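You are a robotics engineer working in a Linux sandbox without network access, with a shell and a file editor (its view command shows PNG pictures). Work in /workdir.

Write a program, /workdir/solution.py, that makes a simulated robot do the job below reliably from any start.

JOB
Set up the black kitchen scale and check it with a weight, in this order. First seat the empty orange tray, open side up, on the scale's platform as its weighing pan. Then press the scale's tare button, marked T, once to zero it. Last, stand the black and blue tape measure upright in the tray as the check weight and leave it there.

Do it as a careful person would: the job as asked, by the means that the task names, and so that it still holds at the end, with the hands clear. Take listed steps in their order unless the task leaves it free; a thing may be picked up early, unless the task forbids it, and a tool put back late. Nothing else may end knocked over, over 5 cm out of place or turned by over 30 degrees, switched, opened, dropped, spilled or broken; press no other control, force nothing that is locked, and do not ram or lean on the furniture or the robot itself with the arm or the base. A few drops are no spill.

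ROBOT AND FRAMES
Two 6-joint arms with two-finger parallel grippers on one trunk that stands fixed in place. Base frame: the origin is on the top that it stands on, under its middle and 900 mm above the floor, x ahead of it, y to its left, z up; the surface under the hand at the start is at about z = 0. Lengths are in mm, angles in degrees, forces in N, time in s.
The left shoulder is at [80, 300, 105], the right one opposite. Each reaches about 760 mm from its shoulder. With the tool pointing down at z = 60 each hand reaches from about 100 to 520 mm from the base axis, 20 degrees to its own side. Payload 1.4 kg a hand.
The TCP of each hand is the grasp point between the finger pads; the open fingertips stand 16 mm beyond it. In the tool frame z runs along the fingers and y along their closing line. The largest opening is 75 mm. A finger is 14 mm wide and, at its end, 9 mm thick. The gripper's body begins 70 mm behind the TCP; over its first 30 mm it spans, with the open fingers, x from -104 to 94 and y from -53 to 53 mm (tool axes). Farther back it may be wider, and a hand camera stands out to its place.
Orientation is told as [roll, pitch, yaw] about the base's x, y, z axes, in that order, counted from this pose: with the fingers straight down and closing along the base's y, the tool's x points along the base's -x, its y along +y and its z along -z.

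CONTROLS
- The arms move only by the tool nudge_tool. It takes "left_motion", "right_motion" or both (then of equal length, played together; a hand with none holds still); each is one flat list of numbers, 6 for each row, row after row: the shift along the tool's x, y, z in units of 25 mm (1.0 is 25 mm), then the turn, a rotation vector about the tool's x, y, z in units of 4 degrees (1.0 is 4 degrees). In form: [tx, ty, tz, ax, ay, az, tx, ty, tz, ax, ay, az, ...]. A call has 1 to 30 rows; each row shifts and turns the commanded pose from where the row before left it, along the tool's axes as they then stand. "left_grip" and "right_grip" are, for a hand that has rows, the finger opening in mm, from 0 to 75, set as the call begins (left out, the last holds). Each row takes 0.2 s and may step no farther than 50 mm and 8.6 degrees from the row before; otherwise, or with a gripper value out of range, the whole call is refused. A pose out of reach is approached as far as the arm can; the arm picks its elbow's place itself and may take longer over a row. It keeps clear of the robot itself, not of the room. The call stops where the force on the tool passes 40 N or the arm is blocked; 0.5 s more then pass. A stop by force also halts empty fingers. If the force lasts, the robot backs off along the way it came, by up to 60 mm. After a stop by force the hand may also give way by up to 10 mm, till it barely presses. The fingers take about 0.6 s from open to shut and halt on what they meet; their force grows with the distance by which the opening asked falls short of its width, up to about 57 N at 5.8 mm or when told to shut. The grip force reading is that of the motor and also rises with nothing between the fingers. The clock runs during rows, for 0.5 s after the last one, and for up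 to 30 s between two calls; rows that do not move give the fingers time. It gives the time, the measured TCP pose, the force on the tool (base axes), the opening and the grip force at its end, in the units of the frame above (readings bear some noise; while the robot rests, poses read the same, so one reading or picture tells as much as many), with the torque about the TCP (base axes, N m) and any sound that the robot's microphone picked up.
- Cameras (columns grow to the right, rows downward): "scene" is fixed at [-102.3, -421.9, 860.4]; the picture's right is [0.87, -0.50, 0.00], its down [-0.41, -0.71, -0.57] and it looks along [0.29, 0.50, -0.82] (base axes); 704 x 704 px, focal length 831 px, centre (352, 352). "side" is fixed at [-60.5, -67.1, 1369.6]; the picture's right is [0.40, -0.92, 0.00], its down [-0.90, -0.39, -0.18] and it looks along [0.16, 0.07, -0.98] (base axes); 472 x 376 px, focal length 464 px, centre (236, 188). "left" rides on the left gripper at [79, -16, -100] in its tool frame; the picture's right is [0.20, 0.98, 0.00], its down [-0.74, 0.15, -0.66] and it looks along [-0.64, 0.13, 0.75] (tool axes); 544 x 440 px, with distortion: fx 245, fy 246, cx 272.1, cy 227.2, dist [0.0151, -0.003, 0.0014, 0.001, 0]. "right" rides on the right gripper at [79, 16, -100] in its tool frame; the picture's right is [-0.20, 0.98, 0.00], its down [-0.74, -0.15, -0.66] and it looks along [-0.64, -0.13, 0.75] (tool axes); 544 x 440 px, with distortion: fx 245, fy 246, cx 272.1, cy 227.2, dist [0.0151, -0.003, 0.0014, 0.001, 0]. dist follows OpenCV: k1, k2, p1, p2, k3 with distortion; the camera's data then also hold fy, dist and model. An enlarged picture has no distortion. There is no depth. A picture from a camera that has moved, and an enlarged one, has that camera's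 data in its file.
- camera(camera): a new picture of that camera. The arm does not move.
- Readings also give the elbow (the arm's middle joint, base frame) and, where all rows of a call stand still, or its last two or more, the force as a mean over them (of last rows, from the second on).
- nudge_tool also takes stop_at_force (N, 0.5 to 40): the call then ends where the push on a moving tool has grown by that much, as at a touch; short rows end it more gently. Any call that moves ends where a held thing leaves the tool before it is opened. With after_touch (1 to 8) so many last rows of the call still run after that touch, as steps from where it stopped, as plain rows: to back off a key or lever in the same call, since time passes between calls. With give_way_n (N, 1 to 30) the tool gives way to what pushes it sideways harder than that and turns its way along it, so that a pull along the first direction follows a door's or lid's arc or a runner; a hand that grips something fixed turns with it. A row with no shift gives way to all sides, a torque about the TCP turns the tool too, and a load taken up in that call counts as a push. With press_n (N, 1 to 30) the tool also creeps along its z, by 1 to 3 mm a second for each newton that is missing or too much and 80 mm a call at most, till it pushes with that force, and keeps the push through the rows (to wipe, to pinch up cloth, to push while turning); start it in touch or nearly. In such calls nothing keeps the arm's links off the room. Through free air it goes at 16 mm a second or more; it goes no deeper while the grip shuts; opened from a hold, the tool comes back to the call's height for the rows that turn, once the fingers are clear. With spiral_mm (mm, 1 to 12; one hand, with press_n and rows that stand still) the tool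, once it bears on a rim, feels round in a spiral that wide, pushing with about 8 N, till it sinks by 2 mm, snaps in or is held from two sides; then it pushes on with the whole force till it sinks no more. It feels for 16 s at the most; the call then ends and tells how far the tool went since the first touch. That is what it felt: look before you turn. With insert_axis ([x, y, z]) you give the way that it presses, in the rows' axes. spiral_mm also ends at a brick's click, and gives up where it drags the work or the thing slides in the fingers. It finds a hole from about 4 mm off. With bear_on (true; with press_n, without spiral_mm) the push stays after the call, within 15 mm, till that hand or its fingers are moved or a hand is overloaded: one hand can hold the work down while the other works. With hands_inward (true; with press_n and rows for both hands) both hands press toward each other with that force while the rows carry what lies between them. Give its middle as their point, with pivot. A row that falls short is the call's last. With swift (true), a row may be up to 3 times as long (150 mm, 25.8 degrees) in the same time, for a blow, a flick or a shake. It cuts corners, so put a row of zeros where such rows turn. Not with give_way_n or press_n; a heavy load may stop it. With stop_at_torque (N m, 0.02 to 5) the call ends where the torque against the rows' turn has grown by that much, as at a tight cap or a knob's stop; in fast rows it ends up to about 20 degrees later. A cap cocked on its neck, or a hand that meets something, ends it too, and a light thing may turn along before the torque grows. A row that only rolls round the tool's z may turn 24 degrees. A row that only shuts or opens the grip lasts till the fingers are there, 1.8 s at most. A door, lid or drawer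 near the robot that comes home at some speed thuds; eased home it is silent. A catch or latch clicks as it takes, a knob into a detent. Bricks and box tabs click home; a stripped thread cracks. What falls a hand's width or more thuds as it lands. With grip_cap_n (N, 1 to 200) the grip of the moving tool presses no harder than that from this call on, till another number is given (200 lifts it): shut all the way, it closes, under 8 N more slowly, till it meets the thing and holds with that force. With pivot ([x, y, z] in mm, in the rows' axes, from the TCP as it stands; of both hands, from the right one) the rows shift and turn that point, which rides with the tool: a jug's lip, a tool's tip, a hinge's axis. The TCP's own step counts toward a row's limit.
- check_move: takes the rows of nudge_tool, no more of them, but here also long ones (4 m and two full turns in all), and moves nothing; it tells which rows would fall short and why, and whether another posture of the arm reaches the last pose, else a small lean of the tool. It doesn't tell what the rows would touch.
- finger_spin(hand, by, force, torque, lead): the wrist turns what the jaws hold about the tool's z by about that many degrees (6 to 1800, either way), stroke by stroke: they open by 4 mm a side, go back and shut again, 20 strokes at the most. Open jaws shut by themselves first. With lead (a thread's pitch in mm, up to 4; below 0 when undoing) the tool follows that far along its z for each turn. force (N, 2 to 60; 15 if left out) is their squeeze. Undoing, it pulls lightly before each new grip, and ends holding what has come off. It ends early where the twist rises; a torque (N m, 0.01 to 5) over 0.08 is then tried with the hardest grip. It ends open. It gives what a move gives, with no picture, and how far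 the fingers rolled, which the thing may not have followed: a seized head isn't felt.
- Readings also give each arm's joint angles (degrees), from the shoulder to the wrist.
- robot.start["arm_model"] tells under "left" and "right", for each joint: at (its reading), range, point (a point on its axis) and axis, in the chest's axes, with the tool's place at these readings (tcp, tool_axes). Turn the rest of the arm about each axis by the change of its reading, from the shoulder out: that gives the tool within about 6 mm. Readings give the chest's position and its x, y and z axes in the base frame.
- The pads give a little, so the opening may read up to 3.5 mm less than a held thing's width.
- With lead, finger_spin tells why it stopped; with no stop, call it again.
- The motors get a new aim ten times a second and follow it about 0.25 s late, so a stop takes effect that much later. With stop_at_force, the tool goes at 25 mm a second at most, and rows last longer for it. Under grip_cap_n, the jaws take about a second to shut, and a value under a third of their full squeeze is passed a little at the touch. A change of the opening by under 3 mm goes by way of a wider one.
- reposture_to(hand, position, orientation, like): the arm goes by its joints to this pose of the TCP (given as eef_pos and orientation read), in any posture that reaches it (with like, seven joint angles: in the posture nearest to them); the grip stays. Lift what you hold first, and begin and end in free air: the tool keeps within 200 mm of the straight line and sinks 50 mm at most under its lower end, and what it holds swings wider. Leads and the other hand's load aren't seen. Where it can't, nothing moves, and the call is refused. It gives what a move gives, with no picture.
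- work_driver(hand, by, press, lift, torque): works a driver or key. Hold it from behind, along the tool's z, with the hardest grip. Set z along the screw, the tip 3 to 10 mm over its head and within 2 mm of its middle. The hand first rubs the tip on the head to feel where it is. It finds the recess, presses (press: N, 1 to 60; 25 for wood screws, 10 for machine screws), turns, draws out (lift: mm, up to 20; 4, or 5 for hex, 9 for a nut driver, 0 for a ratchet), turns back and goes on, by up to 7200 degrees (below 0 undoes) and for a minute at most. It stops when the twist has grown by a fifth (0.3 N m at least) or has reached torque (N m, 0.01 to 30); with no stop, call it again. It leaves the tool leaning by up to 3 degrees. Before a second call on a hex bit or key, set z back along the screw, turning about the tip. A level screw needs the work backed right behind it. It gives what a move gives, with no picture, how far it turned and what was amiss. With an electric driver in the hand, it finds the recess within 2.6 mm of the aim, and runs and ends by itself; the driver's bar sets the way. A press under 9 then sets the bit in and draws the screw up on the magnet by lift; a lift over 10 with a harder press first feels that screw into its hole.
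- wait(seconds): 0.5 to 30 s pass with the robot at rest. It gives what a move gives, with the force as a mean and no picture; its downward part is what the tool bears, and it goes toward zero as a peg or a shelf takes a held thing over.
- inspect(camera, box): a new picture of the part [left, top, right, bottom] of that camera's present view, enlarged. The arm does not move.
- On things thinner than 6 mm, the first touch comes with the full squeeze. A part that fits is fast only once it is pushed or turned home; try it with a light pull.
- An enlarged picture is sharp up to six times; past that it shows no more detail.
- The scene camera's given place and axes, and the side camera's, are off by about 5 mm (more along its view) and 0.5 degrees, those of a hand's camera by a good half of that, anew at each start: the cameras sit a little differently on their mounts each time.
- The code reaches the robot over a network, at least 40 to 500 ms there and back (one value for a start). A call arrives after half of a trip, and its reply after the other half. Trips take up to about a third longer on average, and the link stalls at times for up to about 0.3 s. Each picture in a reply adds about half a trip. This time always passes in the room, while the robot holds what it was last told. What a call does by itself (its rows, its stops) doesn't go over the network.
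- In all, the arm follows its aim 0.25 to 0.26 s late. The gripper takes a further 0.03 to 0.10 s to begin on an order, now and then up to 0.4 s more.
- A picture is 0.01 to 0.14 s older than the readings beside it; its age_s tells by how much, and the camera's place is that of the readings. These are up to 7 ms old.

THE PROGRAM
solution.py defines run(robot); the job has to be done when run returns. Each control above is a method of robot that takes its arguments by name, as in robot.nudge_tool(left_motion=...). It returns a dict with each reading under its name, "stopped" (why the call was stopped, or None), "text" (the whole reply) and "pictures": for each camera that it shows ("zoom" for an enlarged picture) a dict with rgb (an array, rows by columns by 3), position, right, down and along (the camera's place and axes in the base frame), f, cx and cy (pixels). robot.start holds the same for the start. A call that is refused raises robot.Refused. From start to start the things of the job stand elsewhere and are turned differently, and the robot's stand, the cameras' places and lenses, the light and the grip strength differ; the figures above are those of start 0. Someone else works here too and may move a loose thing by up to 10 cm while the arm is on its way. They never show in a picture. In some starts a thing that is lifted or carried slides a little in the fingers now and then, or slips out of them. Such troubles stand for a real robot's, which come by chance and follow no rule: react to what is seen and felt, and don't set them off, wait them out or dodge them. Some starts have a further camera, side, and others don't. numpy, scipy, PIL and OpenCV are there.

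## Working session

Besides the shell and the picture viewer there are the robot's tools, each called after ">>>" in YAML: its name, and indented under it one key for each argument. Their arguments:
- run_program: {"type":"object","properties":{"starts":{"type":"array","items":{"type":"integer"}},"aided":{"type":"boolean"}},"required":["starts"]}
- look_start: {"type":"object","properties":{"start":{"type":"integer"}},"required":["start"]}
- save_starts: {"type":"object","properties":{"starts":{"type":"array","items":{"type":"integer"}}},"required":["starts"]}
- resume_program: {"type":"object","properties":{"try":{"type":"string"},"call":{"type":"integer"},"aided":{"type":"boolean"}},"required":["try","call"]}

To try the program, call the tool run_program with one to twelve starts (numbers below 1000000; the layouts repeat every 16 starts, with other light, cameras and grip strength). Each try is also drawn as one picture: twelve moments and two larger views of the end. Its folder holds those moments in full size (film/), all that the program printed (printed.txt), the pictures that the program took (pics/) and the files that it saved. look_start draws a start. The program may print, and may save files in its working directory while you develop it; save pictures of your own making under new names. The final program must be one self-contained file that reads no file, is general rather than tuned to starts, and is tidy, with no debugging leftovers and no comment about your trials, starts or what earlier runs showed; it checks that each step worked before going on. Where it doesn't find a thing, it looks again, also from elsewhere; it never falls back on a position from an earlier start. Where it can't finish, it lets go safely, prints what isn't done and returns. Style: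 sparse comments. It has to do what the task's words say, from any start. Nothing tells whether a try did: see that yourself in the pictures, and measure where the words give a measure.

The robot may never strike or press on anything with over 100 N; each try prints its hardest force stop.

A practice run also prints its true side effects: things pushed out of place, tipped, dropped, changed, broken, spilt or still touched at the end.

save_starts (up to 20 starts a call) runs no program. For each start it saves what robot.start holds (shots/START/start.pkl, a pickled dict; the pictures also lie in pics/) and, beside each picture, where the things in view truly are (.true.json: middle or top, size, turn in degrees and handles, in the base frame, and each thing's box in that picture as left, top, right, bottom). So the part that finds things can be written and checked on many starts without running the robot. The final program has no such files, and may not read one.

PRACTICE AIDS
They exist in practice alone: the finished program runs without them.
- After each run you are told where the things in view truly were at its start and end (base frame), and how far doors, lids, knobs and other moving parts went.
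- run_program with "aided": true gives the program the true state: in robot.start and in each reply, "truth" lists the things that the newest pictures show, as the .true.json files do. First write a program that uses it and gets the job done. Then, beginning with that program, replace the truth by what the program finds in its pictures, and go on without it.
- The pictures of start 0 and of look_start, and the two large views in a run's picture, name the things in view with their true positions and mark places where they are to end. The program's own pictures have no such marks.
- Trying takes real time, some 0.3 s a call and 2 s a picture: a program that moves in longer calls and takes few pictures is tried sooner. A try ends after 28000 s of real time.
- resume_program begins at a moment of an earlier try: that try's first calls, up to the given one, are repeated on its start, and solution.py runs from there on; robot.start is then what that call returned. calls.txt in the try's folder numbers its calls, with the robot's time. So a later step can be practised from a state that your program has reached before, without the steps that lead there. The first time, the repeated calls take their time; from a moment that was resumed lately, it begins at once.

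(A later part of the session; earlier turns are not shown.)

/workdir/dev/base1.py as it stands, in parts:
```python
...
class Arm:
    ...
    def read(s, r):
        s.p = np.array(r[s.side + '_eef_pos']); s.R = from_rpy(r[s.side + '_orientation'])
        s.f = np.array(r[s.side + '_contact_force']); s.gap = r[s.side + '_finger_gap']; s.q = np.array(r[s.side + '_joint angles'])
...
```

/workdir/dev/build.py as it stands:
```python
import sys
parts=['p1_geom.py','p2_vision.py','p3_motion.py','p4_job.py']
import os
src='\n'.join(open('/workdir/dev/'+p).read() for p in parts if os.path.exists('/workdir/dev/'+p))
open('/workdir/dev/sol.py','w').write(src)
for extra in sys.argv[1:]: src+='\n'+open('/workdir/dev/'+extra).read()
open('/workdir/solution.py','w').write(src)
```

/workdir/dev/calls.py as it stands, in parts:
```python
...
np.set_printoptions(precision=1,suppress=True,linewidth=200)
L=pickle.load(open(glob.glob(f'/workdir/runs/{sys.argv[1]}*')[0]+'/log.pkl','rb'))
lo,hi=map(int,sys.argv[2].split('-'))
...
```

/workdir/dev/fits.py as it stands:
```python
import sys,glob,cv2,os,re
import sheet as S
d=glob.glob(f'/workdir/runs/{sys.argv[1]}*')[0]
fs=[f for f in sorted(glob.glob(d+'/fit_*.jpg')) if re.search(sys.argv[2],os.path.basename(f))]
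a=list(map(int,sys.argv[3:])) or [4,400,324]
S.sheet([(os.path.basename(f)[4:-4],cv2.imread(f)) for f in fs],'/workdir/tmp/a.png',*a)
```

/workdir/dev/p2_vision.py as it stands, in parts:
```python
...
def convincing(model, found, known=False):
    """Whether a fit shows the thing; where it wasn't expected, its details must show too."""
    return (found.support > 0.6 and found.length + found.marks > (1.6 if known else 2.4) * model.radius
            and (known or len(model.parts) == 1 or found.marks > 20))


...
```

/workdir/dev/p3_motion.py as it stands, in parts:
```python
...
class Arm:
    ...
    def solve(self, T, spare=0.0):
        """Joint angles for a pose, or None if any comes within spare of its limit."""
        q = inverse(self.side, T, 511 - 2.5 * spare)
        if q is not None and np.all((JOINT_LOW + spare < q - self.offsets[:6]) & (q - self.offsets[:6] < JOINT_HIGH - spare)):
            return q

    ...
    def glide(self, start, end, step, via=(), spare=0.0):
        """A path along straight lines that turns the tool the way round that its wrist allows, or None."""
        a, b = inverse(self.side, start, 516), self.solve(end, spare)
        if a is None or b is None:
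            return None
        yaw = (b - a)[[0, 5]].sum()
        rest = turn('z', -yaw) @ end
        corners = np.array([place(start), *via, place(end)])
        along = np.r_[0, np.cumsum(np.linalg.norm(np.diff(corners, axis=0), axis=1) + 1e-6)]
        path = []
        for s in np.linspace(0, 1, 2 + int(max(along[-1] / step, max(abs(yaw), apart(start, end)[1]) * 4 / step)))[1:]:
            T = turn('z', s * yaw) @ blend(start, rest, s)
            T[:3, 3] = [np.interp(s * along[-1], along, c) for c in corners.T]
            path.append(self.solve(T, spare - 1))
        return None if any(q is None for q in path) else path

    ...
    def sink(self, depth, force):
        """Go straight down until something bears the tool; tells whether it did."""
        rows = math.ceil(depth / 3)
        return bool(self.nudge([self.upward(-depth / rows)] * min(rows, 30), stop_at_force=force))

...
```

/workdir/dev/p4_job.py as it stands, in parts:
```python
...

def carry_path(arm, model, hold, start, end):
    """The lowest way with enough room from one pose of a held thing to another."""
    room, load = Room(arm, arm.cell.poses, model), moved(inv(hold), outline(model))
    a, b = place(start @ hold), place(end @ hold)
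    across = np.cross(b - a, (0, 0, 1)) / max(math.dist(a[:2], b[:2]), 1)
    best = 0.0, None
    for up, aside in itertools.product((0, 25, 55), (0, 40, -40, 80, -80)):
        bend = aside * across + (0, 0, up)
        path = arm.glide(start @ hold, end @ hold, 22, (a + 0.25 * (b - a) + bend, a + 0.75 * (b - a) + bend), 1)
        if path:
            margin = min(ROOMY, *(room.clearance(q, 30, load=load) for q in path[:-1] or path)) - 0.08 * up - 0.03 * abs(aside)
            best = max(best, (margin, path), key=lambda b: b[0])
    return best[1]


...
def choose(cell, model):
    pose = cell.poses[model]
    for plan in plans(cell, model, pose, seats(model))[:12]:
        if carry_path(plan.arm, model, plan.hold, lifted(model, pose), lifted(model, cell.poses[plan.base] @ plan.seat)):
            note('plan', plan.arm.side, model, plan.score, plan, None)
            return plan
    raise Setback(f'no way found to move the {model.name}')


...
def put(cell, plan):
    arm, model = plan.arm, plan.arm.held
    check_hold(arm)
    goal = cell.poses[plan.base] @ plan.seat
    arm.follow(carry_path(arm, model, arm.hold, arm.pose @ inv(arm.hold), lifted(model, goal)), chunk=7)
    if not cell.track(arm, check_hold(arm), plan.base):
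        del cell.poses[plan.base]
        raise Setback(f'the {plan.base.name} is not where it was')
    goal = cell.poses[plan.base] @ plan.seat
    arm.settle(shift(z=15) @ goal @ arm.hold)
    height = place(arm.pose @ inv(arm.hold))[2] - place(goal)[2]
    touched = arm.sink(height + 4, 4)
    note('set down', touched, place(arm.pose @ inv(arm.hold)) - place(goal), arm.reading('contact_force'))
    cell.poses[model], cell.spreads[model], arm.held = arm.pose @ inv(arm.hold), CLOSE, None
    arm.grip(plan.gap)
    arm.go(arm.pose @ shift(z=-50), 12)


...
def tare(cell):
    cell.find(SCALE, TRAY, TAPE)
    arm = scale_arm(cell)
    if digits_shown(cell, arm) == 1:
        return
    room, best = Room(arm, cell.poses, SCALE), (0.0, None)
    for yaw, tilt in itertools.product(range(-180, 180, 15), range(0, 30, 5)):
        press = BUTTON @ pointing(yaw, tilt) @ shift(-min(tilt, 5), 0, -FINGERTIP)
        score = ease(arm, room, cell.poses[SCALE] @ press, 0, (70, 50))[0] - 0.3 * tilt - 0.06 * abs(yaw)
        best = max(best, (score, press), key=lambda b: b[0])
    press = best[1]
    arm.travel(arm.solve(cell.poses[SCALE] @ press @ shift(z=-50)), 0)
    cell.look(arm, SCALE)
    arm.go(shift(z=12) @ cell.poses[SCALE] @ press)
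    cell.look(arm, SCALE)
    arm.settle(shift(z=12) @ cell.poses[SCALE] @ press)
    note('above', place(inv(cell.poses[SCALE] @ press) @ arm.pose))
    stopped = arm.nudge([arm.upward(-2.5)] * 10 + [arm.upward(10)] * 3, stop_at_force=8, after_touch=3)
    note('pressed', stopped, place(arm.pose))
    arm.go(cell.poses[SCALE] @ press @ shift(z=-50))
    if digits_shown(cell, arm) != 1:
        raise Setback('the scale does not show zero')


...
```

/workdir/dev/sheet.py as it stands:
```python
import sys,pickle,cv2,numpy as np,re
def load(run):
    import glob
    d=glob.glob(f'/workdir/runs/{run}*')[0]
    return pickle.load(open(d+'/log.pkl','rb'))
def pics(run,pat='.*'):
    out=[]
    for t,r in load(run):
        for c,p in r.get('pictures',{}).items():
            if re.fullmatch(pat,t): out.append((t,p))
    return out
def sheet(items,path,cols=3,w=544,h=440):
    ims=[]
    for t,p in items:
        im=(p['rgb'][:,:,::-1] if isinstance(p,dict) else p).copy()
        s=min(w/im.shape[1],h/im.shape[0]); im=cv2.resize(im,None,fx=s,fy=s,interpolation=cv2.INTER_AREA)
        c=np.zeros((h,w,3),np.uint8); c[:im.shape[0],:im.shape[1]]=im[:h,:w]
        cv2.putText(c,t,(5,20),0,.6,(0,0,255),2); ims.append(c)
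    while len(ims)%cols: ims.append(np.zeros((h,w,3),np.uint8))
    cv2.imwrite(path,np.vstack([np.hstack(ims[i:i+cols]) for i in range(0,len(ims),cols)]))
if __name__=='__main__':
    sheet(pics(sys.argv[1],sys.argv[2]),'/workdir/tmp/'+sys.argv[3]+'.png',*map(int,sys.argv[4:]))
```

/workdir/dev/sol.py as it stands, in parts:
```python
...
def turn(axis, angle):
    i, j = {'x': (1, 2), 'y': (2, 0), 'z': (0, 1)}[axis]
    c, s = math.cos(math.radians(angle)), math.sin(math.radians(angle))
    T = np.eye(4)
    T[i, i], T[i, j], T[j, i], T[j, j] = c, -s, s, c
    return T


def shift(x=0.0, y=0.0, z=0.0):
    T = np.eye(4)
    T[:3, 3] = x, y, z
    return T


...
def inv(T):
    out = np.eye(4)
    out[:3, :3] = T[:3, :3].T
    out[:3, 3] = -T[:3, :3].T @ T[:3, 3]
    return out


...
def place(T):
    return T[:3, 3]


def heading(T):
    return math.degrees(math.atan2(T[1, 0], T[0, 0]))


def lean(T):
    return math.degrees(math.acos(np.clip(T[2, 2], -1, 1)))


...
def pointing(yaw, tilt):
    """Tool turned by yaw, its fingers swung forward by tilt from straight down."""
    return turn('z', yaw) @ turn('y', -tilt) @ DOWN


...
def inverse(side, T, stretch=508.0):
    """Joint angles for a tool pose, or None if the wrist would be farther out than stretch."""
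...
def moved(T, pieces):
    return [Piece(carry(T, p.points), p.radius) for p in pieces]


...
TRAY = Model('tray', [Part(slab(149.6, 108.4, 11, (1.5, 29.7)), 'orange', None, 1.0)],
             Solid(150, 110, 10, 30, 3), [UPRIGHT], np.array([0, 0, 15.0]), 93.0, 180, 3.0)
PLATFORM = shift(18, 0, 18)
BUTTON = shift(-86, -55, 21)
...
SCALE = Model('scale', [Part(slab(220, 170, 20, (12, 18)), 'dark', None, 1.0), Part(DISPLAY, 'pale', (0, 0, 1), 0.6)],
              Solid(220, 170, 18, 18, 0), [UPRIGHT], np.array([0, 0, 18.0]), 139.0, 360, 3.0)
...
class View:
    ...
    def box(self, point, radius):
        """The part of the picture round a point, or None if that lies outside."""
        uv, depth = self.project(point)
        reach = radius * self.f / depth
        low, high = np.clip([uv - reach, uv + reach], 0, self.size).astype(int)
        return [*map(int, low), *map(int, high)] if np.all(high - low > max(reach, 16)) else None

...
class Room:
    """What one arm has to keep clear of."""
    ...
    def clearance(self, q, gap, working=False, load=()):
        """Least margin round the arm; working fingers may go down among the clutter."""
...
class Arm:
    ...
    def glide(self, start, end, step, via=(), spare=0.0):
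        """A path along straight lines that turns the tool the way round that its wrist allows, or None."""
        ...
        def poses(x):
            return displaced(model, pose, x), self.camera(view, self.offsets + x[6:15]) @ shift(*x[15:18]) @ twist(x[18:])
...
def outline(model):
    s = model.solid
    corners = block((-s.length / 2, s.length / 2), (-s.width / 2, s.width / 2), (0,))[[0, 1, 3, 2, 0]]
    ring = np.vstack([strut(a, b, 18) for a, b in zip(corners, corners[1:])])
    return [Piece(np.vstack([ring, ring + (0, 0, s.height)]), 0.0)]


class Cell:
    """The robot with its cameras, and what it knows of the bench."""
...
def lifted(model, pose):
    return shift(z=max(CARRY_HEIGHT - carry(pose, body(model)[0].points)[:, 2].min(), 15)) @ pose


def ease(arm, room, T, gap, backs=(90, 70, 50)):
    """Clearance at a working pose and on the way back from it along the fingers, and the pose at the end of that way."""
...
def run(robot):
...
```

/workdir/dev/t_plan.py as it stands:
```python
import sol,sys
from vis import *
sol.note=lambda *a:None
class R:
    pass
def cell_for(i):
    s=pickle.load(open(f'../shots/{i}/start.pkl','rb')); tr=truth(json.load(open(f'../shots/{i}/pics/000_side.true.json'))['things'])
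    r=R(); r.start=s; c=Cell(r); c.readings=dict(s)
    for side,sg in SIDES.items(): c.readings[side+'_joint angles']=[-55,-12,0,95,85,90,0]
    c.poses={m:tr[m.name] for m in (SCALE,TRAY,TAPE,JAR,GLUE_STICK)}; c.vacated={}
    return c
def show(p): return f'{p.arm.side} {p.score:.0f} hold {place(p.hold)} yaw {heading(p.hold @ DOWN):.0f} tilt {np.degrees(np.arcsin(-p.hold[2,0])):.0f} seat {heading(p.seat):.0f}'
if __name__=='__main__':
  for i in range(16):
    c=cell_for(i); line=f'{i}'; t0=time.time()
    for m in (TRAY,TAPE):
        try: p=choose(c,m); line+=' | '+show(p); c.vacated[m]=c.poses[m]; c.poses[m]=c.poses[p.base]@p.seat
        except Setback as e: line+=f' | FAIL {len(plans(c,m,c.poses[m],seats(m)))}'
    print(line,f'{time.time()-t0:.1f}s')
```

```bash
cd /workdir/runs && grep -v ' true ' 007_start0/notes.txt | sed -n '7,24p' | cut -c1-170; echo; grep -v ' true ' 007_start1/notes.txt | tail -12| cut -c1-170; cd ../dev; python3 fits.py 007_start0 '_0(2[5-9]|3[0-9]|4[0-4])_.*(scal|held)'
```

```text
[12] hand left jar 1.02 sup 1.00 len 192/0 at [464.6 -45.8  -0.1] yaw 3.1 lean 0.1
[12] plan left tray 23.44 hold [ 0. 53. 30.] yaw 180 tilt 10 gap 32.0 seat [18.  0. 18.] 90
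[14] hand left tray 1.14 sup 1.00 len 503/0 at [220.2 137.4   0.1] yaw -172.4 lean 0.1
[14] hand left glue stick 3.22 sup 0.85 len 179/0 at [234.3 243.4  -0.1] yaw 9.7 lean 0.1
[16] hand left tray 0.08 sup 1.00 len 484/0 at [219.9 138.    0. ] yaw -172.2 lean 0.0
[16] hand left glue stick 3.25 sup 0.74 len 178/0 at [235.  245.4  -0.2] yaw 9.9 lean 0.1
[18] gripped 1.60 [-0.6 52.8 29.9]
[20] held left tray [-0.5  0.   3.8] [ 2.4 -0.3  0.3] sup 0.99 len 357/0 at [219.7 137.3  54.4] yaw -171.9 lean 2.2
[24] held left tray [ 0.8 -1.2  2. ] [-0.2 -0.2 -0.2] sup 1.00 len 370/0 at [500.   76.   55.5] yaw 90.3 lean 0.4
[24] hand left scale 0.18 sup 0.78 len 183/105 at [482.9  78.   -0. ] yaw 0.2 lean 0.0
[26] ! stopped in row 6 (left hand): the force on the tool changed by as much as was asked; the commanded pose now lies on the row's line, as far along as the tool got []
[26] set down True [1.2 0.5 2.5] [-2.6, 0.5, -1.2]
[31] hand left scale 0.33 sup 0.95 len 459/172 at [483.3  77.1  -0. ] yaw 0.4 lean 0.1
[31] hand left tray 0.51 sup 0.97 len 369/0 at [501.8  78.5  18.1] yaw 89.8 lean 0.1
[31] hand left jar 0.97 sup 0.99 len 187/0 at [465.2 -45.6  -0.1] yaw 2.9 lean 0.1
[31] tray [0.6 1.3 0.1] 89.45
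[33] hand left scale 0.32 sup 0.95 len 461/172 at [483.3  77.2  -0.1] yaw 0.4 lean 0.1
[33] hand left tray 0.37 sup 0.97 len 370/0 at [501.7  78.7  18.1] yaw 89.8 lean 0.1

[13] fixed side scale 0.81 sup 0.89 len 629/163 at [479.8  21.4  -0. ] yaw -0.0 lean 0.3
[16] hand left scale 1.21 sup 0.96 len 541/176 at [480.6  23.6  -0. ] yaw -0.1 lean 0.1
[16] hand left jar 0.72 sup 1.00 len 195/0 at [ 464.  -100.1   -0.1] yaw -10.5 lean 0.1
[16] plan left tray 22.55 hold [ -0. -53.  30.] yaw -0 tilt 15 gap 32.0 seat [18.  0. 18.] -90
[18] hand left tray 1.69 sup 0.98 len 494/0 at [242.2  61.1   0. ] yaw -0.5 lean 0.1
[18] hand left glue stick 4.12 sup 0.86 len 178/0 at [238.  192.8  -0.1] yaw 4.6 lean 0.1
[20] hand left tray 0.21 sup 1.00 len 472/0 at [241.7  61.8  -0. ] yaw -0.5 lean 0.1
[20] hand left jar 0.66 sup 0.85 len 24/0 at [ 464.4 -100.2    0. ] yaw -10.5 lean 0.0
[20] hand left glue stick 1.22 sup 0.93 len 70/0 at [236.3 191.5  -0.1] yaw 4.6 lean 0.0
[22] gripped 1.70 [  1.6 -53.6  29.9]
[24] held left tray [-0.3  1.6  3.6] [2.3 0.6 0.5] sup 0.94 len 332/0 at [240.9  61.1  52.3] yaw 0.4 lean 2.2
[24] SETBACK the left hand cannot get there
```

View /workdir/tmp/a.png

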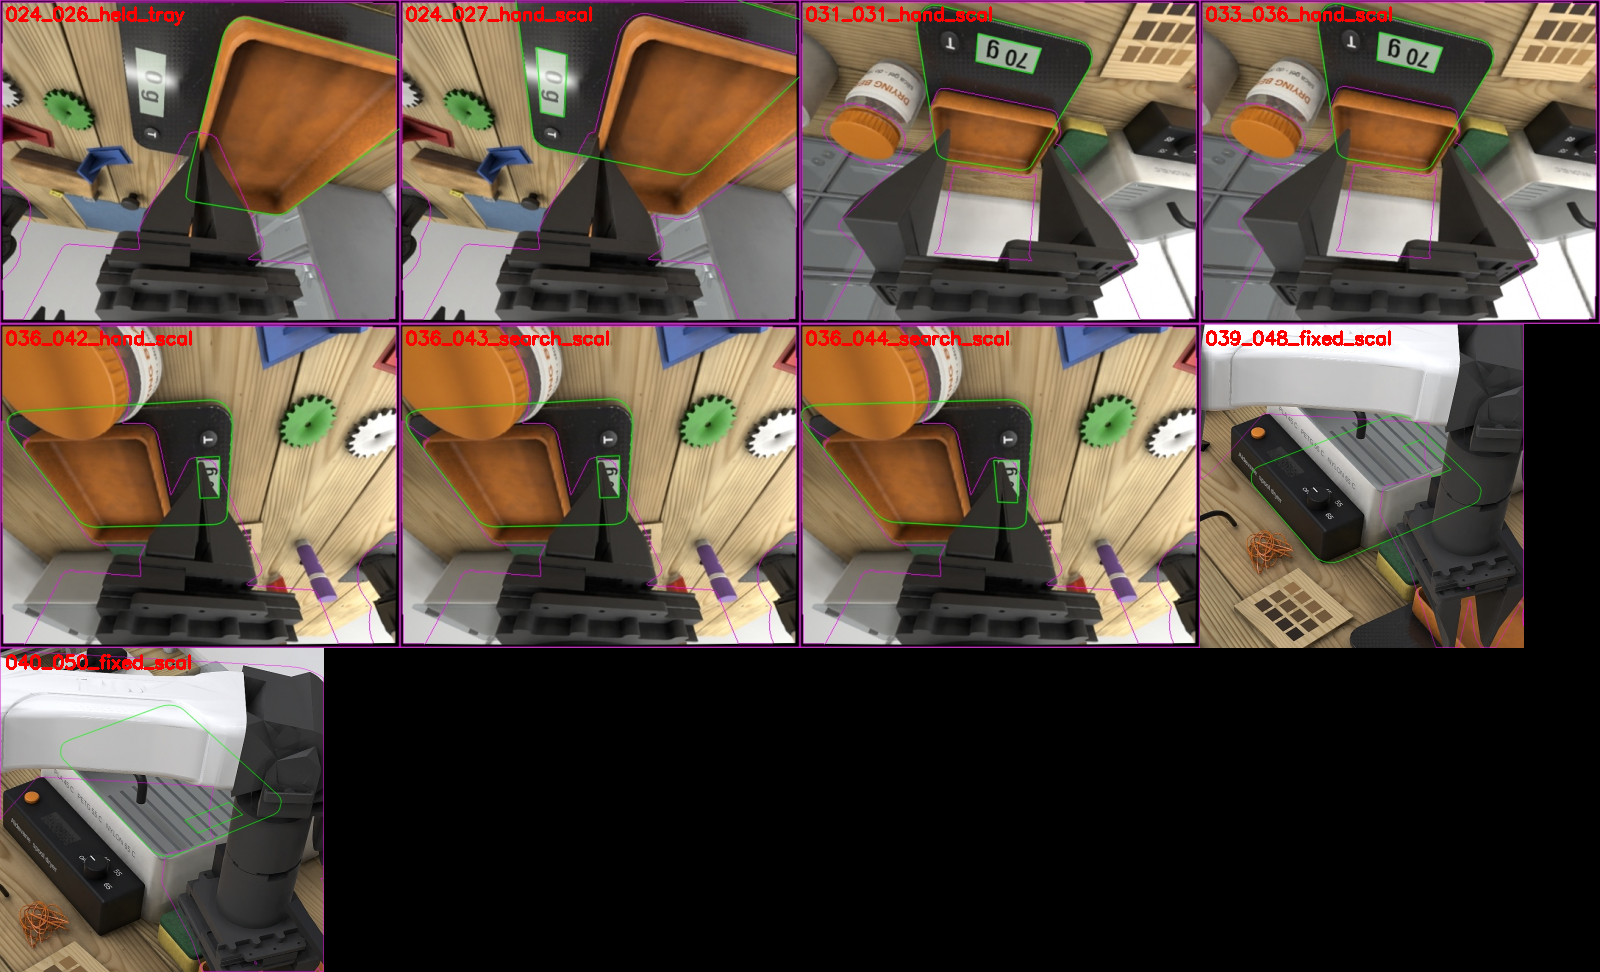

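```bash
cd /workdir/dev && cat > replay.py <<'E'
"""cell=replay(run, upto): runs the program on logged replies; returns the cell when call number upto+1 is asked for"""
import sol,glob,pickle,sys
from vis import *
class Stop(BaseException): pass
def replay(run,upto=10**9,verbose=False):
    L=pickle.load(open(glob.glob(f'/workdir/runs/{run}*')[0]+'/log.pkl','rb')); box={}
    def note(*a):
        if verbose: print(f'[{R.i}]',*[x.name if isinstance(x,Model) else (f'sup {x.support:.2f} len {x.length:.0f}/{x.marks:.0f} {place(x.pose)} {heading(x.pose):.1f} {lean(x.pose):.1f}' if isinstance(x,Fit) else x) for x in a if not isinstance(x,(View,Plan))])
    sol.note=note
    class R:
        start=L[0][2]; i=1
        class Refused(Exception): pass
        def __getattr__(s,name):
            def f(**k):
                if R.i>=min(upto,len(L)) or L[R.i][0]!=name: print('stop at',R.i,name); raise Stop
                R.i+=1; return L[R.i-1][2]
            return f
    init=sol.Cell.__init__
    def grab(s,r): init(s,r); box['c']=s
    sol.Cell.__init__=grab
    try: sol.run(R())
    except Stop: pass
    sol.Cell.__init__=init
    return box['c'],L
E
grep -n 'hand left scale\|digits' ../runs/007_start0/notes.txt | sed -n 3,7p | cut -c1-150; python3 - <<'E'
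from replay import *
c,L=replay('007_start1'); arm=c.arms[0]
goal=c.poses[SCALE]@PLATFORM@turn('z',-90)
print(arm.joints,arm.offsets, inverse('left',lifted(TRAY,goal)@arm.hold,516),inverse('left',goal@arm.hold,516))
room=Room(arm,c.poses,TRAY); load=moved(inv(arm.hold),outline(TRAY))
p=arm.glide(arm.pose,lifted(TRAY,goal)@arm.hold,22,(),1)
print(p and [round(room.clearance(q,30,load=load)) for q in p])
c,L=replay('007_start0',34); arm=c.arms[0]; room=Room(arm,c.poses,SCALE)
for tilt in range(0,30,5): print(tilt,[round(max(-99,ease(arm,room,c.poses[SCALE]@BUTTON@pointing(yaw,tilt)@shift(-min(tilt,5),0,-16),0,(70,50))[0])) for yaw in range(-135,136,15)])
E
```

```text
31:[31] hand left scale 0.33 sup 0.95 len 459/172 at [483.3  77.1  -0. ] yaw 0.4 lean 0.1
36:[33] hand left scale 0.32 sup 0.95 len 461/172 at [483.3  77.2  -0.1] yaw 0.4 lean 0.1
40:[34] digits 2
42:[36] hand left scale 1.08 sup 0.71 len 187/20 at [482.2  74.4  -0. ] yaw 0.8 lean 0.0
68:[54] hand left scale 1.26 sup 0.96 len 461/172 at [483.6  77.7  -0.1] yaw 0.2 lean 0.1
seat_tray the left hand cannot get there
[-58.   13.7  97.4  60.5  12.5  56.9] [-0.  -0.2 -0.2  0.4  3.1 -1.1 -0.4 -0.3 -0.1] [-35.3  54.5  31.   88.1 -13.2 -54.4] [-35.3  50.3  48.1  75.2 -13.2 -54.4]
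None
stop at 34 nudge_tool
0 [11, 8, -99, -99, -99, -99, -99, -99, -99, -99, -99, 8, 11, 15, 24, -99, -99, -99, -99]
5 [11, 9, 6, 6, -7, -7, -7, -7, -7, 6, 6, 9, 11, 12, -99, -99, -99, -99, -99]
10 [12, 13, 12, 12, 1, 1, 1, 1, 1, 11, 12, 13, 12, 10, -99, -99, -99, -99, -99]
15 [13, 16, 16, 16, 7, 7, 9, 7, 7, 13, 16, 16, 13, -99, -99, -99, -99, -99, -99]
20 [-99, 19, 20, 20, 14, 13, 18, 13, 13, 18, 20, 19, 13, -99, -99, -99, -99, -99, -99]
25 [-99, 22, 24, 25, 21, 22, 25, 21, 20, 23, 24, 22, 14, -99, -99, -99, -99, -99, -99]
```

```bash
cd /workdir/dev && python3 - <<'E'
s=open('p4_job.py').read()
s=s.replace("def carry_path(arm, model, hold, start, end):","def carry_path(arm, model, hold, start, end, spare=0.0):")
s=s.replace("a + 0.75 * (b - a) + bend), 1)","a + 0.75 * (b - a) + bend), spare)")
s=s.replace("lifted(model, cell.poses[plan.base] @ plan.seat)):","lifted(model, cell.poses[plan.base] @ plan.seat), 6):")
s=s.replace("- 0.06 * abs(yaw)","- 0.12 * abs(yaw)")
s=s.replace("arm.sink(height + 4, 4)","arm.sink(height + 6, 7)")
open('p4_job.py','w').write(s)
s=open('p2_vision.py').read()
s=s.replace("(1.6 if known else 2.4)","(1.1 if known else 2.4)")
open('p2_vision.py','w').write(s)
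s=open('p3_motion.py').read()
s=s.replace("path.append(self.solve(T, spare - 1))","path.append(self.solve(T, min(spare - 1, 2)))")
open('p3_motion.py','w').write(s)
E
python3 build.py hook.py; python3 t_plan.py
```

```text
0 | left 23 hold [ -0. -53.  30.] yaw -0 tilt 10 seat -90 | left 38 hold [ 0.  0. 42.] yaw 180 tilt 20 seat -105 3.4s
1 | left 22 hold [ -0. -53.  30.] yaw -0 tilt 20 seat -90 | right 36 hold [ 0.  0. 42.] yaw 180 tilt 35 seat -90 2.3s
2 | left 22 hold [ -0. -53.  30.] yaw -0 tilt 20 seat -90 | right 35 hold [ 0.  0. 42.] yaw 0 tilt 35 seat 90 2.5s
3 | left 23 hold [ -0. -53.  30.] yaw -0 tilt 10 seat -90 | left 38 hold [ 0.  0. 42.] yaw 0 tilt 20 seat 75 2.0s
4 | left 23 hold [ -0. -53.  30.] yaw -0 tilt 10 seat -90 | left 35 hold [ 0.  0. 42.] yaw 0 tilt 20 seat 75 2.7s
5 | left 23 hold [ -0. -53.  30.] yaw -0 tilt 10 seat -90 | left 30 hold [ 0.  0. 42.] yaw 0 tilt 20 seat 75 2.2s
6 | left 23 hold [ -0. -53.  30.] yaw -0 tilt 10 seat -90 | left 35 hold [ 0.  0. 42.] yaw 0 tilt 20 seat 75 2.9s
7 | right 23 hold [ 0. 53. 30.] yaw 180 tilt 10 seat 90 | right 38 hold [ 0.  0. 42.] yaw 0 tilt 15 seat -105 3.1s
8 | left 23 hold [ -0. -53.  30.] yaw -0 tilt 10 seat -90 | left 36 hold [ 0.  0. 42.] yaw 0 tilt 35 seat 75 2.5s
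9 | left 22 hold [ -0. -53.  30.] yaw -0 tilt 20 seat -90 | right 10 hold [ 0.  0. 42.] yaw 0 tilt 35 seat 90 2.0s
10 | left 23 hold [ -0. -53.  30.] yaw -0 tilt 10 seat -90 | left 38 hold [ 0.  0. 42.] yaw 180 tilt 20 seat -105 2.2s
11 | left 23 hold [ -0. -53.  30.] yaw -0 tilt 10 seat -90 | left -2 hold [ 0.  0. 52.] yaw 0 tilt 30 seat 60 2.1s
12 | left 23 hold [ -0. -53.  30.] yaw -0 tilt 10 seat -90 | left 33 hold [ 0.  0. 42.] yaw 0 tilt 30 seat 75 2.4s
13 | left 23 hold [ -0. -53.  30.] yaw -0 tilt 10 seat -90 | left 35 hold [ 0.  0. 42.] yaw 0 tilt 20 seat 75 1.8s
14 | left 23 hold [ -0. -53.  30.] yaw -0 tilt 10 seat -90 | right 26 hold [ 0.  0. 42.] yaw 0 tilt 30 seat 75 2.0s
15 | left 22 hold [ -0. -53.  30.] yaw -0 tilt 20 seat -90 | left 34 hold [ 0.  0. 42.] yaw 0 tilt 30 seat 75 2.4s
```

>>> run_program:
  starts: [0,1]
  aided: true

```text
start 0: the program ran to its end; ended at 150 s after 80 calls; force stops 0; side effects: none; picture: runs/008_start0/film.png
truly, at the start (base frame, mm): printed tray middle [219.0, 134.0, 15.0], turned 7.0 degrees; kitchen scale pan top [498.0, 70.0, 18.0], turned -90.0 degrees; kitchen scale tare button middle [394.0, 15.0, 19.0], slid to -0.0 (shut 0.0, open 2.0); tape measure middle [60.0, -126.0, 33.0], turned 47.0 degrees; dryer heat dial middle [432.0, 300.0, 57.0], turned to 0.0 degrees (shut 0.0, open 180.0); failed print middle [370.0, 303.0, 9.0], turned -90.0 degrees; printed knob middle [350.0, -175.0, 13.0], turned 132.0 degrees; printed block middle [450.0, -250.0, 18.0], turned -90.0 degrees; printed cup middle [450.0, -150.0, 38.0], turned -90.0 degrees; scorched coaster middle [350.0, 215.0, 3.0], turned -82.0 degrees; dryer start button middle [435.0, 430.0, 53.0], slid to -0.0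 (shut 0.0, open 2.0); printed cube middle [270.0, -185.0, 10.0], turned 95.0 degrees; glass cleaner bottle middle [480.0, -370.0, 112.0], turned 110.0 degrees; sponge middle [510.0, 198.0, 16.0]; glue stick cap middle [230.0, 230.0, 79.0], turned -90.0 degrees; spool dryer middle [559.0, 360.0, 46.0], turned -90.0 degrees
truly, at the end (base frame, mm): printed tray middle [500.0, 70.0, 33.0], turned -91.0 degrees; kitchen scale pan top [498.0, 70.0, 18.0], turned -90.0 degrees; kitchen scale tare button middle [394.0, 15.0, 19.0], slid to -0.0 (shut 0.0, open 2.0); tape measure middle [60.0, -126.0, 33.0], turned 47.0 degrees; printed cube middle [270.0, -185.0, 10.0], turned 95.0 degrees; printed knob middle [350.0, -175.0, 13.0], turned 132.0 degrees; cleaning cloth middle [298.0, -322.0, 1.0]; printed cube middle [210.0, -185.0, 10.0], turned 58.0 degrees; sanding block middle [240.0, -120.0, 15.0], turned -10.0 degrees; pair of laser goggles middle [299.0, 414.0, 25.0], turned -86.0 degrees; printed block middle [450.0, -250.0, 18.0], turned -90.0 degrees; plywood coaster middle [225.0, 530.0, 3.0], turned -87.0 degrees; printed cup middle [450.0, -150.0, 38.0], turned -90.0 degrees; printed bracket middle [325.0, -65.0, 20.0], turned 21.0 degrees; glass cleaner bottle middle [480.0, -370.0, 112.0], turned 110.0 degrees; printed bracket middle [220.0, -45.0, 20.0], turned -16.0 degrees
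truly, parts that move: kitchen scale tare button slides from 0 (shut) to 2 (open) mm: -0 at the start, -0 to -0 on the way, -0 at the end; dryer heat dial turns from 0 (shut) to 180 (open) degrees: 0 at the start, 0 to 0 on the way, 0 at the end; dryer start button slides from 0 (shut) to 2 (open) mm: -0 at the start, -0 to -0 on the way, -0 at the end; glass cleaner bottle trigger turns from 0 (shut) to 20 (open) degrees: -0 at the start, -0 to -0 on the way, -0 at the end; clip lever turns from 0 (shut) to 35 (open) degrees: -0 at the start, -0 to -0 on the way, -0 at the end; engraver power switch turns from -12 (shut) to 12 (open) degrees: -12 at the start, -12 to -12 on the way, -12 at the end; clip lever turns from 0 (shut) to 35 (open) degrees: -0 at the start, -0 to -0 on the way, -0 at the end; clip lever turns from 0 (shut) to 35 (open) degrees: -0 at the start, -0 to -0 on the way, -0 at the end
seat_tray the left hand cannot get there
seat_tray no way found to move the tray
seat_tray no way found to move the tray

start 1: the program ran to its end; ended at 133 s after 81 calls; force stops 0; side effects: none; picture: runs/008_start1/film.png
truly, at the start (base frame, mm): printed tray middle [240.0, 59.0, 15.0], turned 0.0 degrees; kitchen scale pan top [498.0, 20.0, 18.0], turned -90.0 degrees; kitchen scale tare button middle [394.0, -35.0, 19.0], slid to -0.0 (shut 0.0, open 2.0); tape measure middle [82.0, -82.0, 33.0], turned -35.0 degrees; dryer heat dial middle [432.0, 250.0, 57.0], turned to 0.0 degrees (shut 0.0, open 180.0); dryer start button middle [435.0, 380.0, 53.0], slid to -0.0 (shut 0.0, open 2.0); printed block middle [450.0, -300.0, 18.0], turned -90.0 degrees; failed print middle [370.0, 253.0, 9.0], turned -90.0 degrees; printed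 knob middle [350.0, -225.0, 13.0], turned 132.0 degrees; printed cup middle [450.0, -200.0, 38.0], turned -90.0 degrees; glass cleaner bottle middle [480.0, -420.0, 112.0], turned 110.0 degrees; spool dryer middle [559.0, 310.0, 46.0], turned -90.0 degrees; cleaning cloth middle [298.0, -372.0, 1.0]; glass cleaner bottle trigger middle [490.0, -449.0, 180.0], turned to -0.0 degrees (shut 0.0, open 20.0); printed cube middle [270.0, -235.0, 10.0], turned 95.0 degrees; pair of laser goggles middle [299.0, 364.0, 25.0], turned -86.0 degrees
truly, at the end (base frame, mm): printed tray middle [506.0, 17.0, 33.0], turned -90.0 degrees; kitchen scale pan top [498.0, 20.0, 18.0], turned -90.0 degrees; kitchen scale tare button middle [394.0, -35.0, 19.0], slid to -0.0 (shut 0.0, open 2.0); tape measure middle [503.0, 9.0, 55.0], turned -166.0 degrees; plywood coaster middle [225.0, 480.0, 3.0], turned -87.0 degrees; pair of laser goggles middle [299.0, 364.0, 25.0], turned -86.0 degrees; engraver mains cord middle [322.0, 561.0, 21.0]; cleaning cloth middle [298.0, -372.0, 1.0]; clip lever middle [387.0, 449.0, 10.0], turned to -0.0 degrees (shut 0.0, open 35.0); binder clip middle [384.0, 447.0, 5.0], turned -60.0 degrees; clip lever middle [201.0, 237.0, 10.0], turned to -0.0 degrees (shut 0.0, open 35.0); dryer start button middle [435.0, 380.0, 53.0], slid to -0.0 (shut 0.0, open 2.0); binder clip middle [201.0, 234.0, 5.0], turned 10.0 degrees; glue stick cap middle [230.0, 180.0, 79.0], turned -90.0 degrees; printed cube middle [210.0, -235.0, 10.0], turned 58.0 degrees; printed cube middle [270.0, -235.0, 10.0], turned 95.0 degrees
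truly, parts that move: kitchen scale tare button slides from 0 (shut) to 2 (open) mm: -0 at the start, -0 to -0 on the way, -0 at the end; dryer heat dial turns from 0 (shut) to 180 (open) degrees: 0 at the start, 0 to 0 on the way, 0 at the end; dryer start button slides from 0 (shut) to 2 (open) mm: -0 at the start, -0 to -0 on the way, -0 at the end; glass cleaner bottle trigger turns from 0 (shut) to 20 (open) degrees: -0 at the start, -0 to -0 on the way, -0 at the end; engraver power switch turns from -12 (shut) to 12 (open) degrees: -12 at the start, -12 to -12 on the way, -12 at the end; clip lever turns from 0 (shut) to 35 (open) degrees: -0 at the start, -0 to -0 on the way, -0 at the end; clip lever turns from 0 (shut) to 35 (open) degrees: -0 at the start, -0 to -0 on the way, -0 at the end; dryer lid turns from 0 (shut) to 100 (open) degrees: -0 at the start, -0 to -0 on the way, -0 at the end
```

```bash
cd /workdir; ls dev runs | head -80; wc -l dev/p*.py
```

```text
dev:
base0.py
base1.py
build.py
calls.py
col.py
fitq.py
fits.py
hook.py
kin.py
map0.png
map18.png
mosaic.py
p1_geom.py
p2_vision.py
p3_motion.py
p4_job.py
rectp.py
replay.py
sheet.py
shots.py
sol.py
t_hand.py
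t_plan.py
t_scene.py
true_004.pkl
truepose.py
vis.py

runs:
003_start0
004_start0
005_start11
005_start15
005_start4
005_start6
005_start7
005_start8
006_start0
007_start0
007_start1
008_start0
008_start1
  208 dev/p1_geom.py
  323 dev/p2_vision.py
  219 dev/p3_motion.py
  409 dev/p4_job.py
 1159 total
```

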